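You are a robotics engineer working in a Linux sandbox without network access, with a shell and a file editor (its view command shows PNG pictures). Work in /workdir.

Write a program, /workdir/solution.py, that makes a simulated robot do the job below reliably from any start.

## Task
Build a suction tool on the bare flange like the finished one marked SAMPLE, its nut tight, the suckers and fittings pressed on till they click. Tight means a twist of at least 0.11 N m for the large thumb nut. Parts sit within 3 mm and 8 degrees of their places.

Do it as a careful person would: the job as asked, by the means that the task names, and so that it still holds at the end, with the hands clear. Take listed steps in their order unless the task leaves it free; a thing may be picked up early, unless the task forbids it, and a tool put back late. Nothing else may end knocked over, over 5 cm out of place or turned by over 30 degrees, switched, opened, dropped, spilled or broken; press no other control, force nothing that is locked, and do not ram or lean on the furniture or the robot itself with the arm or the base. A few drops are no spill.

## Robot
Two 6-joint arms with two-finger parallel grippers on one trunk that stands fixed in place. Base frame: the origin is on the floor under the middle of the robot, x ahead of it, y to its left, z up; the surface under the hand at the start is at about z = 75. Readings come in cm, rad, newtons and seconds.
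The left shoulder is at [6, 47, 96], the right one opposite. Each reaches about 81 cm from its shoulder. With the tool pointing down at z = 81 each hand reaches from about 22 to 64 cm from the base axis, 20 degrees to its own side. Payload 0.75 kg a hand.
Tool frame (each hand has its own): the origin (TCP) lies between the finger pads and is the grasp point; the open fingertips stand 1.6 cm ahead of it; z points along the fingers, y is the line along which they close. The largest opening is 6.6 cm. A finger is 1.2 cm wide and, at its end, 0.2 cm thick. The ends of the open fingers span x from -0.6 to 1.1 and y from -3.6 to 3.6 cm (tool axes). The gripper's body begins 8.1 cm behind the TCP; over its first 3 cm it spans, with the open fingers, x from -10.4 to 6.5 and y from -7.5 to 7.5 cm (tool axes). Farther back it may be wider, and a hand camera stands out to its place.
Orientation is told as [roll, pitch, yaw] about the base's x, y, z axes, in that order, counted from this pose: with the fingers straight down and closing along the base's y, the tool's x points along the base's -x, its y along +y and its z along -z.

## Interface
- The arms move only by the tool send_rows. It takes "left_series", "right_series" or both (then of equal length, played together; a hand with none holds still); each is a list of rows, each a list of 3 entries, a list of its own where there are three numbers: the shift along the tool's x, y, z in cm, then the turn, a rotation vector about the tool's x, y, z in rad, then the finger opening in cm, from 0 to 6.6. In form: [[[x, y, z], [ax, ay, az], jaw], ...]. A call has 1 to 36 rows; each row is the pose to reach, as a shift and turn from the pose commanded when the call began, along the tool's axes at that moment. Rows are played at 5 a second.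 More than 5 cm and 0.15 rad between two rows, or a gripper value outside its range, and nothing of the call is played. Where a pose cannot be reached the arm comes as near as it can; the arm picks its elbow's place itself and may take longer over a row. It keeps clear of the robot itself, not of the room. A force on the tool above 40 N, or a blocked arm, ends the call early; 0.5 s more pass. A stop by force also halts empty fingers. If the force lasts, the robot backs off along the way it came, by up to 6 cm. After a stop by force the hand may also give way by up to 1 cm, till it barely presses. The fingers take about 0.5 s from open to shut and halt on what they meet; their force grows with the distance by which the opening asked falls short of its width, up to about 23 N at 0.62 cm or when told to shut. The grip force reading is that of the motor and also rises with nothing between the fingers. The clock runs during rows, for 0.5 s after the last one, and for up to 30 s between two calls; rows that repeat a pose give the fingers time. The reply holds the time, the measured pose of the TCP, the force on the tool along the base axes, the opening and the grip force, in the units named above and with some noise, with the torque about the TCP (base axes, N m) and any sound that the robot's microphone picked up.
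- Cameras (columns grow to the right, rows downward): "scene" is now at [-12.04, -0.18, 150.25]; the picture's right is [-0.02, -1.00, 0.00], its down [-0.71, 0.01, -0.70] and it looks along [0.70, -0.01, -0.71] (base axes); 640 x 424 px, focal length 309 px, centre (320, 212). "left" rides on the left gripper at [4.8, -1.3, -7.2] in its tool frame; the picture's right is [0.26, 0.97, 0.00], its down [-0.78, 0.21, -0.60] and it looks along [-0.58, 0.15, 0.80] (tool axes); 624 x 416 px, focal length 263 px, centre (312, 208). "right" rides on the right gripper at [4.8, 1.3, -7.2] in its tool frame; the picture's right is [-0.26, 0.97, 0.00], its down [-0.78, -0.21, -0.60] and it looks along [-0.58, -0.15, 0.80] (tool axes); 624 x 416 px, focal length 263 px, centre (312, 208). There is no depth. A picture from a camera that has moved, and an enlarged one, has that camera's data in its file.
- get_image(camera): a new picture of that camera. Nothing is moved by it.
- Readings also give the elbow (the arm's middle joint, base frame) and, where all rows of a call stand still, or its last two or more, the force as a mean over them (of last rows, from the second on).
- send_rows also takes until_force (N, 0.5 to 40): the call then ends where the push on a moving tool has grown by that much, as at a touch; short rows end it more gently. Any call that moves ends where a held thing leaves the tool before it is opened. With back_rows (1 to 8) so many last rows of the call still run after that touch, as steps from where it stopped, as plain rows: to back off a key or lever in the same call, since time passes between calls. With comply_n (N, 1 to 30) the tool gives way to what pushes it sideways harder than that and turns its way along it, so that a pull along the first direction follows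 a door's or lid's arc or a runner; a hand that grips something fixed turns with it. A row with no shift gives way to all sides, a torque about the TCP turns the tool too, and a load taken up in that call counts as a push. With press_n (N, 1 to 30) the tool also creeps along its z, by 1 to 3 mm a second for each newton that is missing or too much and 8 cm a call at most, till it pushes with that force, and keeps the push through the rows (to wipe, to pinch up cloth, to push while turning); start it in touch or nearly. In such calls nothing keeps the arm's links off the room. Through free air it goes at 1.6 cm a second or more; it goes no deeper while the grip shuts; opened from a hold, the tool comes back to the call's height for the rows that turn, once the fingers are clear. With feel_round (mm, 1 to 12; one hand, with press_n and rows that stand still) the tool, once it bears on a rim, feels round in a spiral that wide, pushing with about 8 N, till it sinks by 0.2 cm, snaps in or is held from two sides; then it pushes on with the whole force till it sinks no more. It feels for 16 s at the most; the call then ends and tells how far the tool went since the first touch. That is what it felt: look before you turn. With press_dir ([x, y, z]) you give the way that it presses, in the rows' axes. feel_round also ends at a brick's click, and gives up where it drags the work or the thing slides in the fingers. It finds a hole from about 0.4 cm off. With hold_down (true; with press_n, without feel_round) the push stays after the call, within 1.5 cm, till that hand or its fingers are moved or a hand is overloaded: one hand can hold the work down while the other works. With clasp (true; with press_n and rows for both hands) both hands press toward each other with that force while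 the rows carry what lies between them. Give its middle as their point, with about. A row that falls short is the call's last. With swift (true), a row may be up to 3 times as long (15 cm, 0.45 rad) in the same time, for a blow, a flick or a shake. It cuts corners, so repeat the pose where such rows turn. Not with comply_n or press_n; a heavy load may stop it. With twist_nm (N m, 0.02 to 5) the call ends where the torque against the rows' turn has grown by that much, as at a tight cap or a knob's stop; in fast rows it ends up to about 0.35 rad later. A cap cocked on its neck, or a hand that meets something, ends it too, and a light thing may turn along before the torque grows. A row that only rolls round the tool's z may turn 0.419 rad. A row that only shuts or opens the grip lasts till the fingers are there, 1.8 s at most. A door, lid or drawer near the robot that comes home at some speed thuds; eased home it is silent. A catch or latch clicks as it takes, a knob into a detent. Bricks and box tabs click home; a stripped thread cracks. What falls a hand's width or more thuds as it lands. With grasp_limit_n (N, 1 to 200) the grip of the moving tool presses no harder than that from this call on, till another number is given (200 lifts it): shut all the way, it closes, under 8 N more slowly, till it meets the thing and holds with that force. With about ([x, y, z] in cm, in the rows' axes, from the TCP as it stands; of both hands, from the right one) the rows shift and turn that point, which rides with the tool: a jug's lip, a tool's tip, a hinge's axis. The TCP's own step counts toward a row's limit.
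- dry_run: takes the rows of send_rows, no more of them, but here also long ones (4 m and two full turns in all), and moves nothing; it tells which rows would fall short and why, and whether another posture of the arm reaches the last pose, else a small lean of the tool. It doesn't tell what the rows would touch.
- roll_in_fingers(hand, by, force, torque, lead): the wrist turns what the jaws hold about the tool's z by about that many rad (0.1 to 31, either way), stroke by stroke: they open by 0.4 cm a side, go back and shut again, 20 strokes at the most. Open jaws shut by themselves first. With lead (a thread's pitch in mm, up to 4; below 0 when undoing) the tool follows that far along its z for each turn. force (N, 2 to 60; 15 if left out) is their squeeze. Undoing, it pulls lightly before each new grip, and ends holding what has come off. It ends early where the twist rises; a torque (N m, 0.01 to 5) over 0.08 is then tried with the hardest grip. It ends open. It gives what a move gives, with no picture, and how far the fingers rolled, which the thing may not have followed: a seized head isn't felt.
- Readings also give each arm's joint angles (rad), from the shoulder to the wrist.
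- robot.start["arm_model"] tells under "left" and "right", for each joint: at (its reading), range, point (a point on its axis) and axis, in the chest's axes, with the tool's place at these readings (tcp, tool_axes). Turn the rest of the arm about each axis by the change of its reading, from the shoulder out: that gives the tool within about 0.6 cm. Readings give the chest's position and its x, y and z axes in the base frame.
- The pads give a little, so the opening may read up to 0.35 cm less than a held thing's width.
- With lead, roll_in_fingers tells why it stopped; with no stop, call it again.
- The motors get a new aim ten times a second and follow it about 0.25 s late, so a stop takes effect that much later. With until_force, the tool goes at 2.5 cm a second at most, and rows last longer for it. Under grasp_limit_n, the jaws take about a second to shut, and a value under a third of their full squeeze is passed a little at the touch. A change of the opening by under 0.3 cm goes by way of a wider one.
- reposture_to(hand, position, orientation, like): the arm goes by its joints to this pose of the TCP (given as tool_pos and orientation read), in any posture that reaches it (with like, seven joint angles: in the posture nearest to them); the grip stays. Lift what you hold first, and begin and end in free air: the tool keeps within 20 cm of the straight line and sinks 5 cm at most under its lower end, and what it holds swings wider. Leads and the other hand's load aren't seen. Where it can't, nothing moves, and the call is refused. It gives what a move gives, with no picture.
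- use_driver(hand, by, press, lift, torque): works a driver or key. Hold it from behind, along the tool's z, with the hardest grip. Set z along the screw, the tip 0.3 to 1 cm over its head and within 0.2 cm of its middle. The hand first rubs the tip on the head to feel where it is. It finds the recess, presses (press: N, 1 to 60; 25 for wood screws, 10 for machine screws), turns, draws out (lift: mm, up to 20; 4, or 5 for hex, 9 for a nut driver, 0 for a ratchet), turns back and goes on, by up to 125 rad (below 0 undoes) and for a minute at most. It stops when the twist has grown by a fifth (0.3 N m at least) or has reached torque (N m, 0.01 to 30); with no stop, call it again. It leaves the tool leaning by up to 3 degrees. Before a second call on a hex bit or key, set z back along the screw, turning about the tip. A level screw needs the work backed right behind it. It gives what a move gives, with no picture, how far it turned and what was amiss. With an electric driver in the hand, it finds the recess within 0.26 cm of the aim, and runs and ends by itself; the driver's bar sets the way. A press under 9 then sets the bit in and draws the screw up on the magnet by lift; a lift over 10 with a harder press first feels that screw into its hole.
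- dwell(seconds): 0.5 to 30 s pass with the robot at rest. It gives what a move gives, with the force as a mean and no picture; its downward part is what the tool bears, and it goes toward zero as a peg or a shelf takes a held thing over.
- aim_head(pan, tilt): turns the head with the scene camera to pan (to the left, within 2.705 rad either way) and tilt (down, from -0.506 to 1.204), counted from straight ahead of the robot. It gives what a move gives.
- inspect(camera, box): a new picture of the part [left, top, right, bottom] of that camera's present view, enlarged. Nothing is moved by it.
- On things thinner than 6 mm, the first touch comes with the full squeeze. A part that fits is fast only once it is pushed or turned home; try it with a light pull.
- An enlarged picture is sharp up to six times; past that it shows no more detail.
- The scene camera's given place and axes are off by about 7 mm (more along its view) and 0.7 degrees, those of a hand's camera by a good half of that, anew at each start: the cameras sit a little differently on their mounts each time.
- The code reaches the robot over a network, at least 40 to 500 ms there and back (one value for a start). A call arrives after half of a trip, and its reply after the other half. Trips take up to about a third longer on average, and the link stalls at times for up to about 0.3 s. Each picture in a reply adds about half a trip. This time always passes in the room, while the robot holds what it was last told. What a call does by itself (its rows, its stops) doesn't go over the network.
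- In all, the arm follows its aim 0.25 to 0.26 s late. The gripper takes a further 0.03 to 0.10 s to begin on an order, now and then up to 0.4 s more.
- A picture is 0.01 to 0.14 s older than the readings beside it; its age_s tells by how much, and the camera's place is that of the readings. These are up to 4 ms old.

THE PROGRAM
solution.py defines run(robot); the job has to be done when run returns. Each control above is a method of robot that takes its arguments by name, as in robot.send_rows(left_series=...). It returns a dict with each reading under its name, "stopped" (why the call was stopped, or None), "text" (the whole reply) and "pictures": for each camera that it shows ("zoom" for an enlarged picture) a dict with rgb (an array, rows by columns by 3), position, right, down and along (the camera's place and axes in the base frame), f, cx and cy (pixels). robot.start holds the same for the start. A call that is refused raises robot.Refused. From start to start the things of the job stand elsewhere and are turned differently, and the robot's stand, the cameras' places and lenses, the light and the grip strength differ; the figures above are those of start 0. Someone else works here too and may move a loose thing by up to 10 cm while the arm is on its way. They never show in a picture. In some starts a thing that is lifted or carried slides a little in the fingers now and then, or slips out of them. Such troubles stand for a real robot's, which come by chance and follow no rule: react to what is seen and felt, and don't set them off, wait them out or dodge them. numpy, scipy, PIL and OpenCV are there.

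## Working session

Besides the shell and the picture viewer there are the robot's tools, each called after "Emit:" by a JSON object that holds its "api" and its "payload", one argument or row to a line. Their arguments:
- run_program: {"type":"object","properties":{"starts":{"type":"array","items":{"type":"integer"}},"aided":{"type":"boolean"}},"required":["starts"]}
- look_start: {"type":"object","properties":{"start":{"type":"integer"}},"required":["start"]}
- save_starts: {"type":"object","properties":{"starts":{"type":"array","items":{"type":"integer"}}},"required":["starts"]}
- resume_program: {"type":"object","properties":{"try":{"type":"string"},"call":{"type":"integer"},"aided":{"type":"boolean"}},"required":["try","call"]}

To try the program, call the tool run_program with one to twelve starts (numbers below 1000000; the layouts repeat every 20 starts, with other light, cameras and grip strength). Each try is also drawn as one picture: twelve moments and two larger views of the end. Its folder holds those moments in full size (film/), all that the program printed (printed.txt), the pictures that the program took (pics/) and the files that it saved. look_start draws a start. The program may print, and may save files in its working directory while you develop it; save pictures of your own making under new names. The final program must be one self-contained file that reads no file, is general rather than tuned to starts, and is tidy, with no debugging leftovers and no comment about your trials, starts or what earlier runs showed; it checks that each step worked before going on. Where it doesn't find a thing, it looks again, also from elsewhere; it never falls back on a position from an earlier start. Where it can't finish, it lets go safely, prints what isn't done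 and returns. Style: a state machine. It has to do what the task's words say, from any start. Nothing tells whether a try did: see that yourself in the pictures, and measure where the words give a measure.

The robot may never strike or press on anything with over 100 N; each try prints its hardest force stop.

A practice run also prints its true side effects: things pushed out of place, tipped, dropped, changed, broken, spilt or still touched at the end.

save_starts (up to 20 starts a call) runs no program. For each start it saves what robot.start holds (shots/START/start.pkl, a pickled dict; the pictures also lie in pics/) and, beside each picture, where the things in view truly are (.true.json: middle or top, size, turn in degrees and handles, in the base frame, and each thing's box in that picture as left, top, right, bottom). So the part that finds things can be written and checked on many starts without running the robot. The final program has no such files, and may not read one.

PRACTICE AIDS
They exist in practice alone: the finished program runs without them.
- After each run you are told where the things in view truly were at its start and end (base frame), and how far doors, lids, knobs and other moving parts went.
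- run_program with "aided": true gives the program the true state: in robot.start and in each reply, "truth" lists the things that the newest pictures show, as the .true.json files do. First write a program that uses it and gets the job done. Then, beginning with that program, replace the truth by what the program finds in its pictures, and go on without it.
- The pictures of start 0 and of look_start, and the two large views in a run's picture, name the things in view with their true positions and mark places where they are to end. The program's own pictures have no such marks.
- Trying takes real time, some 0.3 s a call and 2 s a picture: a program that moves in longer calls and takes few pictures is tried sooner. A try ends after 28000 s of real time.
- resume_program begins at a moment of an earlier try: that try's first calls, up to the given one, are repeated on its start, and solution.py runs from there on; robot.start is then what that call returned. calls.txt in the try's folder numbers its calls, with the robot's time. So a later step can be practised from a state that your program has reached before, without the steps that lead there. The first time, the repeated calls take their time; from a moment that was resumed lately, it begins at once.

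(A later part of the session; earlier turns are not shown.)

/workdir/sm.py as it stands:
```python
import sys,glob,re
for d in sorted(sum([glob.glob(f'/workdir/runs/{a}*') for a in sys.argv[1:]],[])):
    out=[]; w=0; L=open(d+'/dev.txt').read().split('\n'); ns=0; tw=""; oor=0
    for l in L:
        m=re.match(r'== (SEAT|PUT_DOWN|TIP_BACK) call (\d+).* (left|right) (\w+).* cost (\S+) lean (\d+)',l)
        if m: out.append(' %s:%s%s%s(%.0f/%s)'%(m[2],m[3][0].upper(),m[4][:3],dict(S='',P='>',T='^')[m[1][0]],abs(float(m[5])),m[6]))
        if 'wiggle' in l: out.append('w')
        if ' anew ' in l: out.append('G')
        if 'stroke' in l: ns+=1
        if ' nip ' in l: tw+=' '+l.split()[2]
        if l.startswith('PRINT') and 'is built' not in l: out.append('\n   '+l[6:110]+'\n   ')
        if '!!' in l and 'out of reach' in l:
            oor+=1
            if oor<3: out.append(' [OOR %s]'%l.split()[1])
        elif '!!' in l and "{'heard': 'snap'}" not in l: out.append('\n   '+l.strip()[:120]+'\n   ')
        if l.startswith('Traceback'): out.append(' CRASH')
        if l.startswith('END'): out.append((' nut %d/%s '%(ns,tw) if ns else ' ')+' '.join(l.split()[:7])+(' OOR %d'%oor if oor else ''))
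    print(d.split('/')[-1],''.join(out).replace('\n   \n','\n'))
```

Emit:
{"api": "run_program", "payload": {
  "starts": [60,61,62,63,64,65,66,67,68,69,70,71],
  "aided": true
}}

```text
start 60: the program ran to its end; ended at 964 s after 552 calls; force stops 0; side effects: none; picture: runs/033_start60/film.png
truly, at the start (base frame, cm): bare tool flange middle [45.8, 4.5, 78.9], turned -97.0 degrees; red collar middle [42.7, -5.0, 76.2], turned 96.0 degrees; black cross arm middle [41.2, 20.7, 76.6], turned 124.0 degrees; white cross arm middle [35.3, 2.0, 76.1], turned -82.0 degrees; large thumb nut middle [51.5, -4.6, 75.7], turned -123.0 degrees; black hose fitting middle [44.4, -22.9, 76.2], turned 72.0 degrees; brass silencer middle [45.0, -9.1, 76.3], turned -160.0 degrees; blue sucker middle [28.8, 0.8, 76.1], turned -83.0 degrees; blue sucker middle [51.2, 14.6, 76.1], turned 141.0 degrees; blue sucker middle [31.6, -9.2, 76.1], turned 78.0 degrees; blue sucker middle [30.5, -20.5, 76.1], turned -99.0 degrees; small wooden holder middle [49.5, -17.0, 75.5], turned -90.0 degrees; short test block middle [60.0, -25.0, 78.7], turned -93.0 degrees; middle test block middle [68.0, -23.5, 79.5], turned -88.0 degrees
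truly, at the end (base frame, cm): bare tool flange middle [35.6, 3.5, 78.9], turned -136.0 degrees; red collar middle [35.6, 3.6, 77.8], turned -28.0 degrees; black cross arm middle [35.6, 3.5, 80.6], turned 43.0 degrees; white cross arm middle [35.6, 3.5, 81.1], turned -47.0 degrees; large thumb nut middle [35.6, 3.5, 81.7], turned -122.0 degrees; black hose fitting middle [36.2, 8.2, 77.1], turned -64.0 degrees; brass silencer middle [31.0, 3.2, 77.1], turned 124.0 degrees; blue sucker middle [31.8, 7.6, 82.5], turned -119.0 degrees; blue sucker middle [39.7, 7.4, 82.5], turned 37.0 degrees; blue sucker middle [39.5, -0.6, 82.5], turned 110.0 degrees; blue sucker middle [31.6, -0.3, 82.6], turned -114.0 degrees; usb stick middle [56.4, -56.7, 75.4], turned -20.0 degrees; small wooden holder middle [49.5, -17.0, 75.5], turned -90.0 degrees
truly, parts that move: parts scale tare button slides from 0 (shut) to 2 (open) mm: -0 at the start, -0 to -0 on the way, -0 at the end; power switch turns from 0 (shut) to 20 (open) degrees: 20 at the start, 20 to 20 on the way, 20 at the end; down button slides from 0 (shut) to 3 (open) mm: -0 at the start, -0 to -0 on the way, -0 at the end

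start 61: the program ran to its end; ended at 773 s after 598 calls; force stops 0; side effects: none; picture: runs/033_start61/film.png
truly, at the start (base frame, cm): bare tool flange middle [38.6, -0.3, 78.9], turned 17.0 degrees; red collar middle [37.0, 12.3, 76.2], turned -177.0 degrees; black cross arm middle [44.1, 14.6, 76.6], turned 101.0 degrees; white cross arm middle [23.9, 1.8, 76.1], turned -110.0 degrees; large thumb nut middle [29.4, -21.3, 75.7], turned 166.0 degrees; black hose fitting middle [38.3, -28.0, 76.2], turned -63.0 degrees; blue sucker middle [33.5, 18.5, 76.1], turned 143.0 degrees; blue sucker middle [32.0, 11.1, 76.1], turned -174.0 degrees; blue sucker middle [24.8, -13.6, 76.1], turned -31.0 degrees; blue sucker middle [32.5, -16.4, 76.1], turned 20.0 degrees; short test block middle [50.0, -25.0, 78.7], turned -93.0 degrees; small wooden holder middle [39.5, -17.0, 75.5], turned -90.0 degrees; middle test block middle [58.0, -23.5, 79.5], turned -88.0 degrees; power switch middle [59.2, -33.2, 79.8], turned to 20.0 degrees (shut 0.0, open 20.0); down button middle [58.7, -37.7, 79.8], slid to -0.0 (shut 0.0, open 0.3); probe button middle [59.1, -41.0, 79.8], slid to -0.0 (shut 0.0, open 0.3)
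truly, at the end (base frame, cm): bare tool flange middle [32.9, -0.9, 78.9], turned -6.0 degrees; red collar middle [32.9, -0.9, 77.8], turned 116.0 degrees; black cross arm middle [32.9, -0.9, 80.6], turned -5.0 degrees; white cross arm middle [32.9, -0.9, 81.1], turned -94.0 degrees; large thumb nut middle [32.9, -0.9, 81.7], turned 129.0 degrees; black hose fitting middle [29.0, -3.6, 77.1], turned -55.0 degrees; brass silencer middle [36.1, -4.3, 77.1], turned 92.0 degrees; blue sucker middle [27.3, -0.5, 82.5], turned 173.0 degrees; blue sucker middle [33.3, 4.7, 82.5], turned 152.0 degrees; blue sucker middle [38.5, -1.4, 82.5], turned 113.0 degrees; blue sucker middle [32.4, -6.5, 82.5], turned 62.0 degrees; usb stick middle [46.4, -56.7, 75.4], turned -20.0 degrees; short test block middle [50.0, -25.0, 78.7], turned -93.0 degrees; speed dial middle [59.2, -45.3, 80.4], turned to 70.0 degrees (shut 0.0, open 70.0); probe button middle [59.1, -41.0, 79.8], slid to -0.0 (shut 0.0, open 0.3); down button middle [58.7, -37.7, 79.8], slid to -0.0 (shut 0.0, open 0.3)
truly, parts that move: power switch turns from 0 (shut) to 20 (open) degrees: 20 at the start, 20 to 20 on the way, 20 at the end; down button slides from 0 (shut) to 3 (open) mm: -0 at the start, -0 to -0 on the way, -0 at the end; probe button slides from 0 (shut) to 3 (open) mm: -0 at the start, -0 to -0 on the way, -0 at the end; speed dial turns from 0 (shut) to 70 (open) degrees: 70 at the start, 70 to 70 on the way, 70 at the end; parts scale tare button slides from 0 (shut) to 2 (open) mm: -0 at the start, -0 to -0 on the way, -0 at the end

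start 62: the program ran to its end; ended at 878 s after 386 calls; force stops 0; side effects: none; picture: runs/033_start62/film.png
truly, at the start (base frame, cm): bare tool flange middle [43.0, 8.6, 78.9], turned -88.0 degrees; red collar middle [29.9, 10.0, 76.2], turned -12.0 degrees; black cross arm middle [36.7, 26.5, 76.6], turned 178.0 degrees; white cross arm middle [34.4, -2.4, 76.1], turned -82.0 degrees; large thumb nut middle [28.5, -6.6, 75.7], turned 151.0 degrees; black hose fitting middle [44.5, -1.3, 76.2], turned 12.0 degrees; brass silencer middle [34.5, 11.7, 76.3], turned -170.0 degrees; blue sucker middle [24.7, 15.2, 76.1], turned -80.0 degrees; blue sucker middle [32.5, 16.1, 76.1], turned 3.0 degrees; blue sucker middle [37.1, -15.2, 76.1], turned -98.0 degrees; blue sucker middle [32.7, -23.5, 76.1], turned 67.0 degrees; small wooden holder middle [44.5, -12.0, 75.5], turned -90.0 degrees; short test block middle [55.0, -20.0, 78.7], turned -93.0 degrees; middle test block middle [63.0, -18.5, 79.5], turned -88.0 degrees; power switch middle [64.2, -28.2, 79.8], turned to 20.0 degrees (shut 0.0, open 20.0); down button middle [63.8, -32.7, 79.8], slid to -0.0 (shut 0.0, open 0.3)
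truly, at the end (base frame, cm): bare tool flange middle [35.4, 0.9, 78.9], turned -89.0 degrees; black cross arm middle [35.4, 0.9, 80.6], turned 91.0 degrees; white cross arm middle [38.0, -12.8, 76.7], turned -155.0 degrees; large thumb nut middle [28.5, -6.6, 75.7], turned 151.0 degrees; black hose fitting middle [32.4, 4.5, 77.1], turned -48.0 degrees; brass silencer middle [32.5, -2.7, 77.1], turned -108.0 degrees; blue sucker middle [24.7, 15.2, 76.1], turned -80.0 degrees; blue sucker middle [32.5, 16.1, 76.1], turned 3.0 degrees; blue sucker middle [37.4, -15.9, 76.1], turned -92.0 degrees; blue sucker middle [32.7, -23.5, 76.1], turned 67.0 degrees; usb stick middle [51.4, -51.7, 75.4], turned -20.0 degrees; speed dial middle [64.2, -40.3, 80.4], turned to 70.0 degrees (shut 0.0, open 70.0); probe button middle [64.1, -36.0, 79.8], slid to -0.0 (shut 0.0, open 0.3); short test block middle [55.0, -20.0, 78.7], turned -93.0 degrees; down button middle [63.8, -32.7, 79.8], slid to -0.0 (shut 0.0, open 0.3); power switch middle [64.2, -28.2, 79.8], turned to 20.0 degrees (shut 0.0, open 20.0)
truly, parts that move: power switch turns from 0 (shut) to 20 (open) degrees: 20 at the start, 20 to 20 on the way, 20 at the end; down button slides from 0 (shut) to 3 (open) mm: -0 at the start, -0 to -0 on the way, -0 at the end; speed dial turns from 0 (shut) to 70 (open) degrees: 70 at the start, 70 to 70 on the way, 70 at the end; probe button slides from 0 (shut) to 3 (open) mm: -0 at the start, -0 to -0 on the way, -0 at the end; parts scale tare button slides from 0 (shut) to 2 (open) mm: -0 at the start, -0 to -0 on the way, -0 at the end; up button slides from 0 (shut) to 3 (open) mm: -0 at the start, -0 to -0 on the way, -0 at the end; cycle button slides from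 0 (shut) to 3 (open) mm: -0 at the start, -0 to -0 on the way, -0 at the end

start 63: the program ran to its end; ended at 933 s after 626 calls; force stops 0; side effects: none; picture: runs/033_start63/film.png
truly, at the start (base frame, cm): bare tool flange middle [45.9, -9.7, 78.9], turned 109.0 degrees; red collar middle [27.9, -5.0, 76.2], turned 95.0 degrees; black cross arm middle [43.4, 20.6, 76.6], turned -77.0 degrees; white cross arm middle [29.6, -13.6, 76.1], turned 3.0 degrees; large thumb nut middle [37.2, 1.3, 75.7], turned -102.0 degrees; black hose fitting middle [31.6, -18.3, 76.2], turned 100.0 degrees; brass silencer middle [34.1, -37.3, 76.3], turned -145.0 degrees; blue sucker middle [36.8, 17.7, 76.1], turned 138.0 degrees; blue sucker middle [36.1, 11.6, 76.1], turned -90.0 degrees; blue sucker middle [45.7, 8.0, 76.1], turned 99.0 degrees; blue sucker middle [31.5, -27.6, 76.1], turned -175.0 degrees; short test block middle [55.0, -30.0, 78.7], turned -93.0 degrees; power switch middle [64.2, -38.2, 79.8], turned to 20.0 degrees (shut 0.0, open 20.0); middle test block middle [63.0, -28.5, 79.5], turned -88.0 degrees; small wooden holder middle [44.5, -22.0, 75.5], turned -90.0 degrees; down button middle [63.7, -42.7, 79.8], slid to -0.0 (shut 0.0, open 0.3)
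truly, at the end (base frame, cm): bare tool flange middle [34.0, 1.0, 78.9], turned 87.0 degrees; black cross arm middle [34.0, 1.0, 80.6], turned -93.0 degrees; white cross arm middle [34.0, 1.0, 81.1], turned -3.0 degrees; large thumb nut middle [34.0, 1.0, 81.7], turned 109.0 degrees; black hose fitting middle [36.8, -2.7, 77.1], turned 147.0 degrees; brass silencer middle [37.2, 4.5, 77.1], turned 74.0 degrees; blue sucker middle [39.6, 0.7, 82.5], turned 16.0 degrees; blue sucker middle [28.5, 1.4, 82.5], turned 2.0 degrees; blue sucker middle [34.4, 6.6, 82.5], turned 37.0 degrees; blue sucker middle [33.7, -4.6, 82.5], turned -132.0 degrees; small wooden holder middle [44.5, -22.0, 75.5], turned -90.0 degrees; short test block middle [55.0, -30.0, 78.7], turned -93.0 degrees; usb stick middle [51.4, -61.7, 75.4], turned -20.0 degrees; down button middle [63.7, -42.7, 79.8], slid to -0.0 (shut 0.0, open 0.3); power switch middle [64.2, -38.2, 79.8], turned to 20.0 degrees (shut 0.0, open 20.0); probe button middle [64.1, -46.0, 79.8], slid to -0.0 (shut 0.0, open 0.3)
truly, parts that move: power switch turns from 0 (shut) to 20 (open) degrees: 20 at the start, 20 to 20 on the way, 20 at the end; down button slides from 0 (shut) to 3 (open) mm: -0 at the start, -0 to -0 on the way, -0 at the end; probe button slides from 0 (shut) to 3 (open) mm: -0 at the start, -0 to -0 on the way, -0 at the end; parts scale tare button slides from 0 (shut) to 2 (open) mm: -0 at the start, -0 to -0 on the way, -0 at the end

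start 64: the program ran to its end; ended at 837 s after 510 calls; force stops 0; side effects: none; picture: runs/033_start64/film.png
truly, at the start (base frame, cm): bare tool flange middle [41.3, 5.1, 78.9], turned 36.0 degrees; red collar middle [33.9, 17.7, 76.2], turned -5.0 degrees; black cross arm middle [29.4, 33.1, 76.6], turned 138.0 degrees; white cross arm middle [25.8, -15.2, 76.1], turned -97.0 degrees; large thumb nut middle [22.9, 0.6, 75.7], turned 164.0 degrees; black hose fitting middle [23.0, 20.9, 76.2], turned -40.0 degrees; brass silencer middle [22.4, -5.7, 76.3], turned 114.0 degrees; blue sucker middle [45.4, 18.5, 76.1], turned 166.0 degrees; blue sucker middle [27.7, 21.7, 76.1], turned 84.0 degrees; blue sucker middle [21.8, 6.2, 76.1], turned 24.0 degrees; blue sucker middle [33.2, -5.3, 76.1], turned 161.0 degrees; small wooden holder middle [39.5, -7.0, 75.5], turned -90.0 degrees; short test block middle [50.0, -15.0, 78.7], turned -93.0 degrees; middle test block middle [58.0, -13.5, 79.5], turned -88.0 degrees; power switch middle [59.2, -23.2, 79.8], turned to 20.0 degrees (shut 0.0, open 20.0); lid middle [78.0, 37.0, 96.0], turned -90.0 degrees
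truly, at the end (base frame, cm): bare tool flange middle [33.3, 7.0, 78.9], turned 16.0 degrees; red collar middle [33.2, 7.0, 77.8], turned -48.0 degrees; black cross arm middle [33.3, 7.0, 80.6], turned 16.0 degrees; white cross arm middle [33.3, 7.0, 81.1], turned -74.0 degrees; large thumb nut middle [33.3, 7.0, 81.7], turned -89.0 degrees; black hose fitting middle [30.6, 3.1, 77.1], turned -173.0 degrees; brass silencer middle [37.6, 5.1, 77.1], turned 120.0 degrees; blue sucker middle [31.8, 12.3, 82.5], turned 85.0 degrees; blue sucker middle [38.7, 8.5, 82.5], turned -21.0 degrees; blue sucker middle [27.9, 5.4, 82.5], turned -127.0 degrees; blue sucker middle [34.8, 1.5, 82.5], turned -171.0 degrees; usb stick middle [46.4, -46.7, 75.4], turned -20.0 degrees; speed dial middle [59.2, -35.3, 80.4], turned to 70.0 degrees (shut 0.0, open 70.0); probe button middle [59.1, -31.0, 79.8], slid to -0.0 (shut 0.0, open 0.3); down button middle [58.7, -27.7, 79.8], slid to -0.0 (shut 0.0, open 0.3); cycle button middle [62.0, -30.7, 79.8], slid to -0.0 (shut 0.0, open 0.3)
truly, parts that move: power switch turns from 0 (shut) to 20 (open) degrees: 20 at the start, 20 to 20 on the way, 20 at the end; speed dial turns from 0 (shut) to 70 (open) degrees: 70 at the start, 70 to 70 on the way, 70 at the end; probe button slides from 0 (shut) to 3 (open) mm: -0 at the start, -0 to -0 on the way, -0 at the end; down button slides from 0 (shut) to 3 (open) mm: -0 at the start, -0 to -0 on the way, -0 at the end; cycle button slides from 0 (shut) to 3 (open) mm: -0 at the start, -0 to -0 on the way, -0 at the end; parts scale tare button slides from 0 (shut) to 2 (open) mm: -0 at the start, -0 to -0 on the way, -0 at the end

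start 65: the program ran to its end; ended at 737 s after 525 calls; force stops 0; side effects: none; picture: runs/033_start65/film.png
truly, at the start (base frame, cm): bare tool flange middle [45.0, 1.0, 78.9], turned 100.0 degrees; red collar middle [35.0, -22.4, 76.2], turned 17.0 degrees; black cross arm middle [40.8, 21.9, 76.6], turned 107.0 degrees; white cross arm middle [33.8, -29.2, 76.1], turned 1.0 degrees; large thumb nut middle [29.6, -18.1, 75.7], turned 150.0 degrees; black hose fitting middle [38.5, -15.6, 76.2], turned 77.0 degrees; blue sucker middle [27.9, 21.3, 76.1], turned -105.0 degrees; blue sucker middle [31.1, -9.9, 76.1], turned -44.0 degrees; blue sucker middle [28.9, 4.2, 76.1], turned 138.0 degrees; blue sucker middle [24.7, -15.5, 76.1], turned -79.0 degrees; small wooden holder middle [44.5, -17.0, 75.5], turned -90.0 degrees; short test block middle [55.0, -25.0, 78.7], turned -93.0 degrees; middle test block middle [63.0, -23.5, 79.5], turned -88.0 degrees; power switch middle [64.2, -33.2, 79.8], turned to 20.0 degrees (shut 0.0, open 20.0)
truly, at the end (base frame, cm): bare tool flange middle [35.9, -2.4, 78.9], turned 85.0 degrees; red collar middle [36.0, -2.4, 77.8], turned 13.0 degrees; black cross arm middle [35.9, -2.4, 80.6], turned 85.0 degrees; white cross arm middle [35.9, -2.4, 81.1], turned -5.0 degrees; large thumb nut middle [35.9, -2.4, 81.7], turned 99.0 degrees; black hose fitting middle [38.6, -6.2, 77.1], turned 134.0 degrees; brass silencer middle [39.2, 1.0, 77.1], turned -35.0 degrees; blue sucker middle [36.4, 3.2, 82.5], turned -150.0 degrees; blue sucker middle [35.4, -8.0, 82.5], turned -18.0 degrees; blue sucker middle [30.3, -1.9, 82.5], turned 164.0 degrees; blue sucker middle [41.5, -2.8, 82.5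], turned 112.0 degrees; usb stick middle [51.4, -56.7, 75.4], turned -20.0 degrees; short test block middle [55.0, -25.0, 78.7], turned -93.0 degrees; small wooden holder middle [44.5, -17.0, 75.5], turned -90.0 degrees; down button middle [63.7, -37.7, 79.8], slid to -0.0 (shut 0.0, open 0.3); speed dial middle [64.2, -45.3, 80.4], turned to 70.0 degrees (shut 0.0, open 70.0)
truly, parts that move: power switch turns from 0 (shut) to 20 (open) degrees: 20 at the start, 20 to 20 on the way, 20 at the end; down button slides from 0 (shut) to 3 (open) mm: -0 at the start, -0 to -0 on the way, -0 at the end; speed dial turns from 0 (shut) to 70 (open) degrees: 70 at the start, 70 to 70 on the way, 70 at the end; probe button slides from 0 (shut) to 3 (open) mm: -0 at the start, -0 to -0 on the way, -0 at the end; parts scale tare button slides from 0 (shut) to 2 (open) mm: -0 at the start, -0 to -0 on the way, -0 at the end

start 66: the program ran to its end; ended at 820 s after 498 calls; force stops 0; side effects: none; picture: runs/033_start66/film.png
truly, at the start (base frame, cm): bare tool flange middle [28.6, 2.7, 78.9], turned 7.0 degrees; red collar middle [44.9, 17.5, 76.2], turned -3.0 degrees; black cross arm middle [34.8, 25.9, 76.6], turned 91.0 degrees; white cross arm middle [33.3, -18.2, 76.1], turned 107.0 degrees; large thumb nut middle [37.1, -6.2, 75.7], turned 130.0 degrees; black hose fitting middle [31.6, -6.7, 76.2], turned -137.0 degrees; brass silencer middle [43.1, -22.4, 76.3], turned -169.0 degrees; blue sucker middle [42.2, 26.2, 76.1], turned 33.0 degrees; blue sucker middle [25.6, 17.1, 76.1], turned 77.0 degrees; blue sucker middle [45.7, 2.9, 76.1], turned -61.0 degrees; blue sucker middle [40.6, 5.8, 76.1], turned 105.0 degrees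; small wooden holder middle [44.5, -12.0, 75.5], turned -90.0 degrees; short test block middle [55.0, -20.0, 78.7], turned -93.0 degrees; middle test block middle [63.0, -18.5, 79.5], turned -88.0 degrees; power switch middle [64.2, -28.2, 79.8], turned to 20.0 degrees (shut 0.0, open 20.0); down button middle [63.7, -32.7, 79.8], slid to -0.0 (shut 0.0, open 0.3)
truly, at the end (base frame, cm): bare tool flange middle [28.9, 5.2, 78.9], turned -17.0 degrees; red collar middle [28.9, 5.2, 77.8], turned -49.0 degrees; black cross arm middle [28.9, 5.2, 80.6], turned 165.0 degrees; white cross arm middle [28.9, 5.2, 81.1], turned 74.0 degrees; large thumb nut middle [28.9, 5.2, 81.7], turned 25.0 degrees; black hose fitting middle [24.6, 3.4, 77.1], turned -168.0 degrees; brass silencer middle [31.5, 1.2, 77.1], turned -92.0 degrees; blue sucker middle [23.5, 6.7, 82.5], turned 35.0 degrees; blue sucker middle [34.3, 3.7, 82.5], turned -45.0 degrees; blue sucker middle [30.5, 10.6, 82.5], turned -113.0 degrees; blue sucker middle [27.4, -0.2, 82.5], turned 174.0 degrees; usb stick middle [51.4, -51.7, 75.4], turned -20.0 degrees; speed dial middle [64.2, -40.3, 80.4], turned to 70.0 degrees (shut 0.0, open 70.0); short test block middle [55.0, -20.0, 78.7], turned -93.0 degrees; probe button middle [64.1, -36.0, 79.8], slid to -0.0 (shut 0.0, open 0.3); down button middle [63.7, -32.7, 79.8], slid to -0.0 (shut 0.0, open 0.3)
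truly, parts that move: power switch turns from 0 (shut) to 20 (open) degrees: 20 at the start, 20 to 20 on the way, 20 at the end; down button slides from 0 (shut) to 3 (open) mm: -0 at the start, -0 to -0 on the way, -0 at the end; speed dial turns from 0 (shut) to 70 (open) degrees: 70 at the start, 70 to 70 on the way, 70 at the end; probe button slides from 0 (shut) to 3 (open) mm: -0 at the start, -0 to -0 on the way, -0 at the end; parts scale tare button slides from 0 (shut) to 2 (open) mm: -0 at the start, -0 to -0 on the way, -0 at the end

start 67: the program ran to its end; ended at 735 s after 549 calls; force stops 0; side effects: none; picture: runs/033_start67/film.png
truly, at the start (base frame, cm): bare tool flange middle [36.7, 2.4, 78.9], turned 92.0 degrees; red collar middle [27.3, 3.2, 76.2], turned 134.0 degrees; black cross arm middle [28.1, 16.3, 76.6], turned -103.0 degrees; white cross arm middle [27.4, -20.1, 76.1], turned 59.0 degrees; large thumb nut middle [46.9, -26.1, 75.7], turned 141.0 degrees; black hose fitting middle [35.8, -18.6, 76.2], turned -72.0 degrees; brass silencer middle [44.1, 3.5, 76.3], turned 63.0 degrees; blue sucker middle [52.4, 5.8, 76.1], turned 130.0 degrees; blue sucker middle [37.2, 14.8, 76.1], turned -80.0 degrees; blue sucker middle [37.4, -9.3, 76.1], turned 35.0 degrees; blue sucker middle [45.8, -4.0, 76.1], turned 74.0 degrees; small wooden holder middle [44.5, -17.0, 75.5], turned -90.0 degrees; short test block middle [55.0, -25.0, 78.7], turned -93.0 degrees; middle test block middle [63.0, -23.5, 79.5], turned -88.0 degrees; power switch middle [64.2, -33.2, 79.8], turned to 20.0 degrees (shut 0.0, open 20.0)
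truly, at the end (base frame, cm): bare tool flange middle [36.5, 4.5, 78.9], turned 78.0 degrees; red collar middle [36.5, 4.5, 77.8], turned 107.0 degrees; black cross arm middle [36.5, 4.5, 80.6], turned -101.0 degrees; white cross arm middle [36.5, 4.5, 81.1], turned 168.0 degrees; large thumb nut middle [36.5, 4.5, 81.7], turned 146.0 degrees; black hose fitting middle [38.7, 0.3, 77.1], turned -25.0 degrees; brass silencer middle [40.2, 7.4, 77.1], turned -10.0 degrees; blue sucker middle [42.0, 3.3, 82.5], turned 178.0 degrees; blue sucker middle [37.6, 10.0, 82.5], turned -95.0 degrees; blue sucker middle [35.4, -1.0, 82.5], turned 58.0 degrees; blue sucker middle [31.1, 5.7, 82.6], turned 42.0 degrees; usb stick middle [51.4, -56.7, 75.4], turned -20.0 degrees; short test block middle [55.0, -25.0, 78.7], turned -93.0 degrees; small wooden holder middle [44.5, -17.0, 75.5], turned -90.0 degrees; down button middle [63.8, -37.7, 79.8], slid to -0.0 (shut 0.0, open 0.3); probe button middle [64.1, -41.0, 79.8], slid to -0.0 (shut 0.0, open 0.3)
truly, parts that move: power switch turns from 0 (shut) to 20 (open) degrees: 20 at the start, 20 to 20 on the way, 20 at the end; speed dial turns from 0 (shut) to 70 (open) degrees: 70 at the start, 70 to 70 on the way, 70 at the end; down button slides from 0 (shut) to 3 (open) mm: -0 at the start, -0 to -0 on the way, -0 at the end; parts scale tare button slides from 0 (shut) to 2 (open) mm: -0 at the start, -0 to -0 on the way, -0 at the end; probe button slides from 0 (shut) to 3 (open) mm: -0 at the start, -0 to -0 on the way, -0 at the end

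start 68: the program ran to its end; ended at 804 s after 583 calls; force stops 0; side effects: none; picture: runs/033_start68/film.png
truly, at the start (base frame, cm): bare tool flange middle [44.5, 0.3, 78.9], turned -92.0 degrees; red collar middle [49.2, 9.2, 76.2], turned -90.0 degrees; black cross arm middle [34.1, 21.2, 76.6], turned 7.0 degrees; white cross arm middle [34.9, -11.9, 76.1], turned 91.0 degrees; large thumb nut middle [42.2, -27.6, 75.7], turned 8.0 degrees; black hose fitting middle [41.4, 9.3, 76.2], turned -1.0 degrees; blue sucker middle [52.4, 17.4, 76.1], turned 79.0 degrees; blue sucker middle [35.1, 2.4, 76.1], turned -169.0 degrees; blue sucker middle [33.5, 10.6, 76.1], turned -21.0 degrees; blue sucker middle [35.9, -24.9, 76.1], turned -78.0 degrees; small wooden holder middle [49.5, -22.0, 75.5], turned -90.0 degrees; short test block middle [60.0, -30.0, 78.7], turned -93.0 degrees; middle test block middle [68.0, -28.5, 79.5], turned -88.0 degrees; power switch middle [69.2, -38.2, 79.8], turned to 20.0 degrees (shut 0.0, open 20.0)
truly, at the end (base frame, cm): bare tool flange middle [31.7, -1.0, 78.9], turned -96.0 degrees; red collar middle [31.7, -1.0, 77.8], turned -112.0 degrees; black cross arm middle [31.7, -1.0, 80.6], turned 86.0 degrees; white cross arm middle [31.7, -1.0, 81.1], turned -5.0 degrees; large thumb nut middle [31.7, -1.0, 81.7], turned 20.0 degrees; black hose fitting middle [29.1, 2.9, 77.1], turned -7.0 degrees; brass silencer middle [28.4, -4.2, 77.1], turned 28.0 degrees; blue sucker middle [32.1, 4.6, 82.5], turned 17.0 degrees; blue sucker middle [31.3, -6.6, 82.5], turned -160.0 degrees; blue sucker middle [26.2, -0.5, 82.5], turned 1.0 degrees; blue sucker middle [37.3, -1.5, 82.5], turned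 31.0 degrees; small wooden holder middle [49.5, -22.0, 75.5], turned -90.0 degrees; short test block middle [60.0, -30.0, 78.7], turned -93.0 degrees; usb stick middle [56.4, -61.7, 75.4], turned -20.0 degrees
truly, parts that move: power switch turns from 0 (shut) to 20 (open) degrees: 20 at the start, 20 to 20 on the way, 20 at the end; parts scale tare button slides from 0 (shut) to 2 (open) mm: -0 at the start, -0 to -0 on the way, -0 at the end

start 69: the program ran to its end; ended at 1189 s after 618 calls; force stops 0; side effects: none; picture: runs/033_start69/film.png
truly, at the start (base frame, cm): bare tool flange middle [35.1, 9.3, 78.9], turned -170.0 degrees; red collar middle [22.9, 6.9, 76.2], turned 55.0 degrees; black cross arm middle [48.8, 4.1, 76.6], turned -96.0 degrees; white cross arm middle [29.3, -14.1, 76.1], turned -63.0 degrees; large thumb nut middle [25.0, 16.0, 75.7], turned 144.0 degrees; black hose fitting middle [22.0, -2.6, 76.2], turned -3.0 degrees; brass silencer middle [27.0, -24.2, 76.3], turned -163.0 degrees; blue sucker middle [30.1, 31.2, 76.1], turned -21.0 degrees; blue sucker middle [39.3, 20.5, 76.1], turned -160.0 degrees; blue sucker middle [35.2, -0.5, 76.1], turned 90.0 degrees; blue sucker middle [33.7, 19.3, 76.1], turned 56.0 degrees; small wooden holder middle [39.5, -12.0, 75.5], turned -90.0 degrees; short test block middle [50.0, -20.0, 78.7], turned -93.0 degrees; middle test block middle [58.0, -18.5, 79.5], turned -88.0 degrees; lid middle [78.0, 32.0, 96.0], turned -90.0 degrees; power switch middle [59.2, -28.2, 79.8], turned to 20.0 degrees (shut 0.0, open 20.0)
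truly, at the end (base frame, cm): bare tool flange middle [33.4, -1.0, 78.9], turned 164.0 degrees; red collar middle [33.4, -1.1, 77.8], turned 158.0 degrees; black cross arm middle [33.4, -1.0, 80.6], turned 164.0 degrees; white cross arm middle [33.4, -1.0, 81.1], turned -106.0 degrees; large thumb nut middle [33.4, -1.0, 81.7], turned -115.0 degrees; black hose fitting middle [37.7, 0.9, 77.1], turned 41.0 degrees; brass silencer middle [30.8, 2.8, 77.1], turned 105.0 degrees; blue sucker middle [28.0, 0.5, 82.5], turned -7.0 degrees; blue sucker middle [35.0, 4.3, 82.5], turned 178.0 degrees; blue sucker middle [31.9, -6.4, 82.5], turned 130.0 degrees; blue sucker middle [38.8, -2.6, 82.5], turned -143.0 degrees; usb stick middle [46.4, -51.7, 75.4], turned -20.0 degrees; speed dial middle [59.2, -40.3, 80.4], turned to 70.0 degrees (shut 0.0, open 70.0); probe button middle [59.1, -36.0, 79.8], slid to -0.0 (shut 0.0, open 0.3); down button middle [58.8, -32.7, 79.8], slid to -0.0 (shut 0.0, open 0.3); short test block middle [50.0, -20.0, 78.7], turned -93.0 degrees
truly, parts that move: power switch turns from 0 (shut) to 20 (open) degrees: 20 at the start, 20 to 20 on the way, 20 at the end; speed dial turns from 0 (shut) to 70 (open) degrees: 70 at the start, 70 to 70 on the way, 70 at the end; down button slides from 0 (shut) to 3 (open) mm: -0 at the start, -0 to -0 on the way, -0 at the end; up button slides from 0 (shut) to 3 (open) mm: -0 at the start, -0 to -0 on the way, -0 at the end; probe button slides from 0 (shut) to 3 (open) mm: -0 at the start, -0 to -0 on the way, -0 at the end; parts scale tare button slides from 0 (shut) to 2 (open) mm: -0 at the start, -0 to -0 on the way, -0 at the end; emergency stop slides from 0 (shut) to 7 (open) mm: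 0 at the start, 0 to 0 on the way, 0 at the end

start 70: the program ran to its end; ended at 830 s after 553 calls; force stops 0; side effects: none; picture: runs/033_start70/film.png
truly, at the start (base frame, cm): bare tool flange middle [46.1, 6.5, 78.9], turned -101.0 degrees; red collar middle [50.8, 17.3, 76.2], turned 151.0 degrees; black cross arm middle [37.1, 21.7, 76.6], turned -98.0 degrees; white cross arm middle [35.4, -10.3, 76.1], turned -105.0 degrees; large thumb nut middle [28.7, 7.7, 75.7], turned -17.0 degrees; black hose fitting middle [49.5, -2.8, 76.2], turned -44.0 degrees; brass silencer middle [44.9, -2.5, 76.3], turned 89.0 degrees; blue sucker middle [32.5, 33.7, 76.1], turned -163.0 degrees; blue sucker middle [36.9, 5.9, 76.1], turned -34.0 degrees; blue sucker middle [29.0, -13.8, 76.1], turned -171.0 degrees; blue sucker middle [38.6, -24.6, 76.1], turned -145.0 degrees; small wooden holder middle [49.5, -12.0, 75.5], turned -90.0 degrees; short test block middle [60.0, -20.0, 78.7], turned -93.0 degrees; middle test block middle [68.0, -18.5, 79.5], turned -88.0 degrees; power switch middle [69.2, -28.2, 79.8], turned to 20.0 degrees (shut 0.0, open 20.0)
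truly, at the end (base frame, cm): bare tool flange middle [30.5, -5.3, 78.9], turned -124.0 degrees; red collar middle [30.5, -5.3, 77.8], turned 87.0 degrees; black cross arm middle [30.5, -5.3, 80.6], turned -125.0 degrees; white cross arm middle [30.5, -5.3, 81.1], turned 146.0 degrees; large thumb nut middle [30.5, -5.3, 81.7], turned -82.0 degrees; black hose fitting middle [30.0, -0.6, 77.1], turned -137.0 degrees; brass silencer middle [26.0, -6.6, 77.1], turned 45.0 degrees; blue sucker middle [33.7, -0.7, 82.5], turned 85.0 degrees; blue sucker middle [25.8, -2.1, 82.5], turned 20.0 degrees; blue sucker middle [35.1, -8.4, 82.5], turned -128.0 degrees; blue sucker middle [27.2, -9.9, 82.5], turned -146.0 degrees; usb stick middle [56.4, -51.7, 75.4], turned -20.0 degrees; short test block middle [60.0, -20.0, 78.7], turned -93.0 degrees
truly, parts that move: power switch turns from 0 (shut) to 20 (open) degrees: 20 at the start, 20 to 20 on the way, 20 at the end; parts scale tare button slides from 0 (shut) to 2 (open) mm: -0 at the start, -0 to -0 on the way, -0 at the end; down button slides from 0 (shut) to 3 (open) mm: -0 at the start, -0 to -0 on the way, -0 at the end

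start 71: the program ran to its end; ended at 997 s after 563 calls; force stops 0; side effects: none; picture: runs/033_start71/film.png
truly, at the start (base frame, cm): bare tool flange middle [28.9, 4.8, 78.9], turned -173.0 degrees; red collar middle [27.0, -4.7, 76.2], turned -75.0 degrees; black cross arm middle [39.3, 20.1, 76.6], turned -136.0 degrees; white cross arm middle [24.7, -26.6, 76.1], turned -73.0 degrees; large thumb nut middle [32.3, -3.7, 75.7], turned 127.0 degrees; black hose fitting middle [32.9, -16.2, 76.2], turned -133.0 degrees; brass silencer middle [41.9, -31.1, 76.3], turned -115.0 degrees; blue sucker middle [23.2, 20.0, 76.1], turned -127.0 degrees; blue sucker middle [28.2, 14.1, 76.1], turned 122.0 degrees; blue sucker middle [41.4, -5.0, 76.1], turned 65.0 degrees; blue sucker middle [22.4, -10.7, 76.1], turned -167.0 degrees; small wooden holder middle [39.5, -17.0, 75.5], turned -90.0 degrees; short test block middle [50.0, -25.0, 78.7], turned -93.0 degrees; middle test block middle [58.0, -23.5, 79.5], turned -88.0 degrees; power switch middle [59.2, -33.2, 79.8], turned to 20.0 degrees (shut 0.0, open 20.0); down button middle [58.7, -37.7, 79.8], slid to -0.0 (shut 0.0, open 0.3)
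truly, at the end (base frame, cm): bare tool flange middle [28.2, 5.6, 78.9], turned -179.0 degrees; red collar middle [28.2, 5.6, 77.8], turned -119.0 degrees; black cross arm middle [28.2, 5.6, 80.6], turned 0.0 degrees; white cross arm middle [28.2, 5.6, 81.1], turned -90.0 degrees; large thumb nut middle [28.2, 5.6, 81.7], turned 52.0 degrees; black hose fitting middle [31.8, 8.7, 77.1], turned 20.0 degrees; brass silencer middle [24.6, 8.6, 77.1], turned -143.0 degrees; blue sucker middle [33.8, 5.7, 82.5], turned 69.0 degrees; blue sucker middle [28.2, 11.2, 82.5], turned 129.0 degrees; blue sucker middle [22.6, 5.6, 82.5], turned 25.0 degrees; blue sucker middle [28.2, 0.0, 82.5], turned 114.0 degrees; short test block middle [50.0, -25.0, 78.7], turned -93.0 degrees; usb stick middle [46.4, -56.7, 75.4], turned -20.0 degrees; down button middle [58.7, -37.7, 79.8], slid to -0.0 (shut 0.0, open 0.3); speed dial middle [59.2, -45.3, 80.4], turned to 70.0 degrees (shut 0.0, open 70.0); probe button middle [59.1, -41.0, 79.8], slid to -0.0 (shut 0.0, open 0.3)
truly, parts that move: power switch turns from 0 (shut) to 20 (open) degrees: 20 at the start, 20 to 20 on the way, 20 at the end; down button slides from 0 (shut) to 3 (open) mm: -0 at the start, -0 to -0 on the way, -0 at the end; speed dial turns from 0 (shut) to 70 (open) degrees: 70 at the start, 70 to 70 on the way, 70 at the end; probe button slides from 0 (shut) to 3 (open) mm: -0 at the start, -0 to -0 on the way, -0 at the end; parts scale tare button slides from 0 (shut) to 2 (open) mm: -0 at the start, -0 to -0 on the way, -0 at the end
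```

```bash
cd /workdir; python3 sm.py 033 | cut -c1-230 | head -110
```

```text
033_start60 
   40 examined PLAN [37.86  2.61] t0 [0.79 0.78 0.73] TRUE whi [35.3, 2.0] z75.0 tilt0 yaw-82.0
    49:Lwhi>(0/0) 66:Lfla>(0/7) 84:Rhos(1/15)w 111:Rsil(0/1)
   146 pull test True
    158:Rred(1/8) 186:Lbla(1/8) 219:Lwhi(1/1)w 257:Rthu(0/15) 415:Lsuc(0/14) 454:Rsuc(0/7) 484:Lsuc(0/6) 520:Rsuc(0/2) nut 7/ 0.19 END call 552 t 963.6 real 1085
033_start61  45:Lfla>(0/7) 63:Rhos(0/8) 88:Rsil(0/0)w
   !! 105 {'heard': 'pop'}
    114:Rsil(0/1)
   138 pull test True
    151:Lred(1/2) 176:Lbla(2/16)w 216:Lwhi>(0/8) 233:Lwhi(1/1)www 281:Rthu(0/1) 457:Rsuc(0/5) 492:Lsuc(0/2) 526:Lsuc(0/2) 564:Rsuc(0/3) nut 7/ 0.28 END call 598 t 773.3 real 992
033_start62  44:Rwhi>(4/0) 62:Lfla>(0/0) 80:Rhos(0/7)w 110:Lsil(0/1)ww 138:Lred(1/2)
   !! 139 {'stopped': 'stopped in row 13 (left hand): the held thing left the tool; the commanded pose is now the measured 
   139 SEAT: stopped in row 13 (left hand): the held thing left the tool; the commanded pose is now the mea
   169 examined PLAN [34.16 10.7 ] t0 [0.85 0.84 0.3 ] TRUE red [33.7, 10.5] z75.0 tilt0 yaw-19.0
    178:Lred(1/1)w 211:Lbla(1/2) 245:Rwhi(13/1)
   !! 246 {'stopped': 'stopped in row 14 (right hand): the held thing left the tool; the commanded pose is now the measured
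   246 SEAT: stopped in row 14 (right hand): the held thing left the tool; the commanded pose is now the me
   276 examined SURVEY [ 38.41 -12.74] t132 [0.4  0.4  0.35] TRUE whi [38.0, -12.8] z75.0 tilt5 yaw-155.0
   289 examined PLAN [ 60.39 -33.23] t132 [0.63 0.62 0.45] TRUE whi [38.0, -12.8] z75.0 tilt5 yaw-155.0
   289 PLAN: no hand can move the white cross arm 
   303 examined PLAN [ 60.33 -33.05] t132 [0.63 0.62 0.45] TRUE whi [38.0, -12.8] z75.0 tilt5 yaw-155.0
   303 PLAN: no hand can move the white cross arm 
   317 examined PLAN [ 60.42 -33.47] t132 [0.62 0.57 0.42] TRUE whi [38.0, -12.8] z75.0 tilt5 yaw-155.0
   317 PLAN: no hand can move the white cross arm 
   331 examined SURVEY [ 37.29 -13.2 ] t132 [0.46 0.4  0.37] TRUE whi [38.0, -12.8] z75.0 tilt5 yaw-155.0
   344 examined SURVEY [ 39.63 -12.25] t132 [0.4  0.4  0.39] TRUE whi [38.0, -12.8] z75.0 tilt5 yaw-155.0
   357 examined PLAN [ 60.32 -32.54] t132 [0.61 0.6  0.42] TRUE whi [38.0, -12.8] z75.0 tilt5 yaw-155.0
   357 PLAN: no hand can move the white cross arm 
   371 examined PLAN [ 60.31 -32.51] t132 [0.59 0.57 0.43] TRUE whi [38.0, -12.8] z75.0 tilt5 yaw-155.0
   371 PLAN: no hand can move the white cross arm 
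   385 examined PLAN [ 60.4  -33.59] t132 [0.57 0.56 0.43] TRUE whi [38.0, -12.8] z75.0 tilt5 yaw-155.0
   385 PLAN: no hand can move the white cross arm 
   386 Not done: white cross arm on the post, thumb nut on the stud, first sucker on the black arm, second 
    END call 386 t 877.5 real 1030
033_start63 
   38 PICK: the thumb nut is not where it was seen -0.00/92 -0.00/92
    57:Rfla>(0/7) 74:Rhos(0/0)ww 102:Rsil(1/7)
   137 pull test True
   !! 139 {'heard': 'pop'}
    149:Lsil(0/0) 167:Rred(1/8)w 203:Lbla(4/0)w
   237 examined PLAN [ 31.49 -14.58] t0 [0.76 0.76 0.65] TRUE whi [29.6, -13.6] z75.0 tilt0 yaw3.0
    246:Rwhi(1/0)
   274 examined PLAN [48.74  1.6 ] t0 [0.69 0.69 0.33] TRUE thu [46.7, 2.5] z75.0 tilt0 yaw-97.0
    283:Lthu(8/19) 466:Lsuc(0/10) 503:Lsuc(0/7) 537:Lsuc(0/2)w 571:Rsuc(0/2)
   614 pull test True
    nut 7/ 0.25 END call 626 t 932.9 real 1093
033_start64  45:Lfla>(0/1) 62:Lhos(0/0) 87:Lsil(0/0) 110:Lred(1/2) 135:Lbla(1/1)w 170:Rwhi(2/7) 204:Lthu(0/4)w
   375 examined PLAN [22.33  4.75] t0 [0.87 0.87 0.22] TRUE suc [21.8, 6.2] z75.0 tilt0 yaw24.0
    385:Rsuc(0/7)w 420:Lsuc(0/2) 452:Rsuc(0/6) 484:Lsuc(0/1) nut 7/ 0.19 END call 510 t 837.4 real 963
033_start65  46:Lfla>(0/15) 64:Rhos(0/0) 92:Lsil(1/2)w 117:Rred(1/2) 143:Lbla(2/1) 176:Rwhi(1/1)w 212:Rthu(0/1) 385:Rsuc(0/8)w 422:Rsuc(0/2) 463:Lsuc(0/7) 494:Lsuc(0/2) nut 7/ 0.31 END call 525 t 737.2 real 1007
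033_start66  44:Rhos(0/8) 69:Rsil(0/7) 94:Lred(1/2) 120:Lbla(1/1) 153:Rwhi(1/1)w 190:Rthu(0/2)w 354:Lsuc(0/7) 387:Lsuc(0/8) 416:Lsuc(0/6)
   450 pull test True
    465:Lsuc(0/1) nut 7/ 0.23 END call 498 t 820.0 real 974
033_start67  44:Rhos(0/8) 67:Lsil(0/7)w 92:Lred(1/2) 117:Lbla(1/1) 151:Rwhi(2/1) 183:Rthu(0/14)ww 383:Lsuc(0/16)
   409 PICK: the sucker is not where it was seen -0.00/88 -0.00/88
   423 examined PLAN [ 38.85 -10.5 ] t0 [0.94 0.93 0.25] TRUE suc [37.4, -9.3] z75.0 tilt0 yaw35.0
   427 examined PLAN [55.36 -8.38] t0 [0.9  0.9  0.29] TRUE suc [53.8, -7.2] z75.0 tilt0 yaw74.0
   432 examined PLAN [38.57 13.64] t0 [0.88 0.88 0.28] TRUE suc [37.2, 14.8] z75.0 tilt0 yaw-80.0
    442:Rsuc(0/15) 477:Lsuc(0/1) 514:Rsuc(0/1) nut 7/ 0.2 END call 549 t 735.2 real 957
033_start68  44:Rwhi>(0/1) 62:Rsuc>(0/7) 79:Rfla>(0/15) 97:Lhos(0/0) 121:Rsil(0/15) 147:Lred(1/7) 173:Lbla(2/9) 210:Rwhi(9/0) 246:Rthu(0/3)w 409:Rsuc(0/2)w
   444 PICK: the sucker is not where it was seen 0.10/83 0.14/83
   458 examined PLAN [54.01 17.15] t0 [0.83 0.82 0.26] TRUE suc [52.4, 17.4] z75.0 tilt0 yaw79.0
   463 examined PLAN [ 32.58 -19.42] t0 [0.72 0.72 0.25] TRUE suc [31.1, -19.1] z75.0 tilt0 yaw175.0
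   468 examined PLAN [44.42 12.14] t0 [0.83 0.83 0.28] TRUE suc [42.9, 12.3] z75.0 tilt0 yaw-27.0
    477:Lsuc(0/0) 512:Lsuc(0/3) 553:Rsuc(0/1) nut 7/ 0.19 END call 583 t 803.8 real 1059
033_start69 
   37 PICK: the sucker is not where it was seen 0.04/86 0.07/93
    56:Lfla>(0/0) 73:Lhos(0/14) 98:Rsil(0/0) 123:Lred(1/7)w 155:Lbla(1/10)
   !! 156 {'stopped': 'stopped in row 29 (left hand): the held thing left the tool; the commanded pose is now the measured 
   156 SEAT: stopped in row 29 (left hand): the held thing left the tool; the commanded pose is now the mea
   186 examined PLAN [49.42  1.39] t90 [0.63 0.63 0.46] TRUE bla [49.8, 2.2] z75.0 tilt90 yaw166.0
    195:Lbla>(3/42)
   206 examined PLAN [52.15  7.39] t0 [0.68 0.32 0.26] TRUE bla [52.6, 8.2] z75.0 tilt0 yaw111.0
    215:Lbla(4/9)ww 266:Rwhi(1/1)w 302:Lthu(0/7)w 481:Lsuc(0/14)w 525:Rsuc(0/2) 558:Lsuc(0/0) 589:Lsuc(0/1) nut 7/ 0.25 END call 618 t 1188.3 real 1445
033_start70  44:Rwhi>(0/1) 62:Lfla>(0/7) 80:Rhos(0/15)w 109:Rsil(0/7) 133:Lred(1/8)w 166:Lbla(1/7)w 203:Rwhi(4/1)w 238:Lthu(1/8) 401:Rsuc(0/1) 436:Lsuc(0/7) 466:Lsuc(0/2)w
   505 PICK: the sucker is not where it was seen 0.06/72 0.01/96
   519 examined PLAN [ 43.94 -19.78] t0 [0.9  0.9  0.25] TRUE suc [43.4, -18.5] z75.0 tilt0 yaw-153.0
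    528:Rsuc(0/1) nut 7/ 0.17 END call 553 t 829.7 real 996
033_start71 
   39 PICK: the hose fitting is not where it was seen -0.00/135 0.08/124
   53 examined PLAN [ 34.24 -10.35] t90 [0.63 0.63 0.62] TRUE hos [34.1, -9.4] z74.7 tilt90 yaw170.0
    64:Lhos(4/45)w 94:Lsuc>(0/0) 113:Rsil(1/1)w 141:Lred(1/1) 166:Lbla(1/1) 199:Rwhi>(0/7) 217:Rwhi(4/0)w 252:Rthu>(0/1) 269:Rthu(0/7)w 425:Rsuc(0/9) 458:Lsuc(0/9) 500:Rsuc(0/1) 536:Lsuc(0/2) nut 7/ 0.2 END call 563 t 997.1 real 1
```

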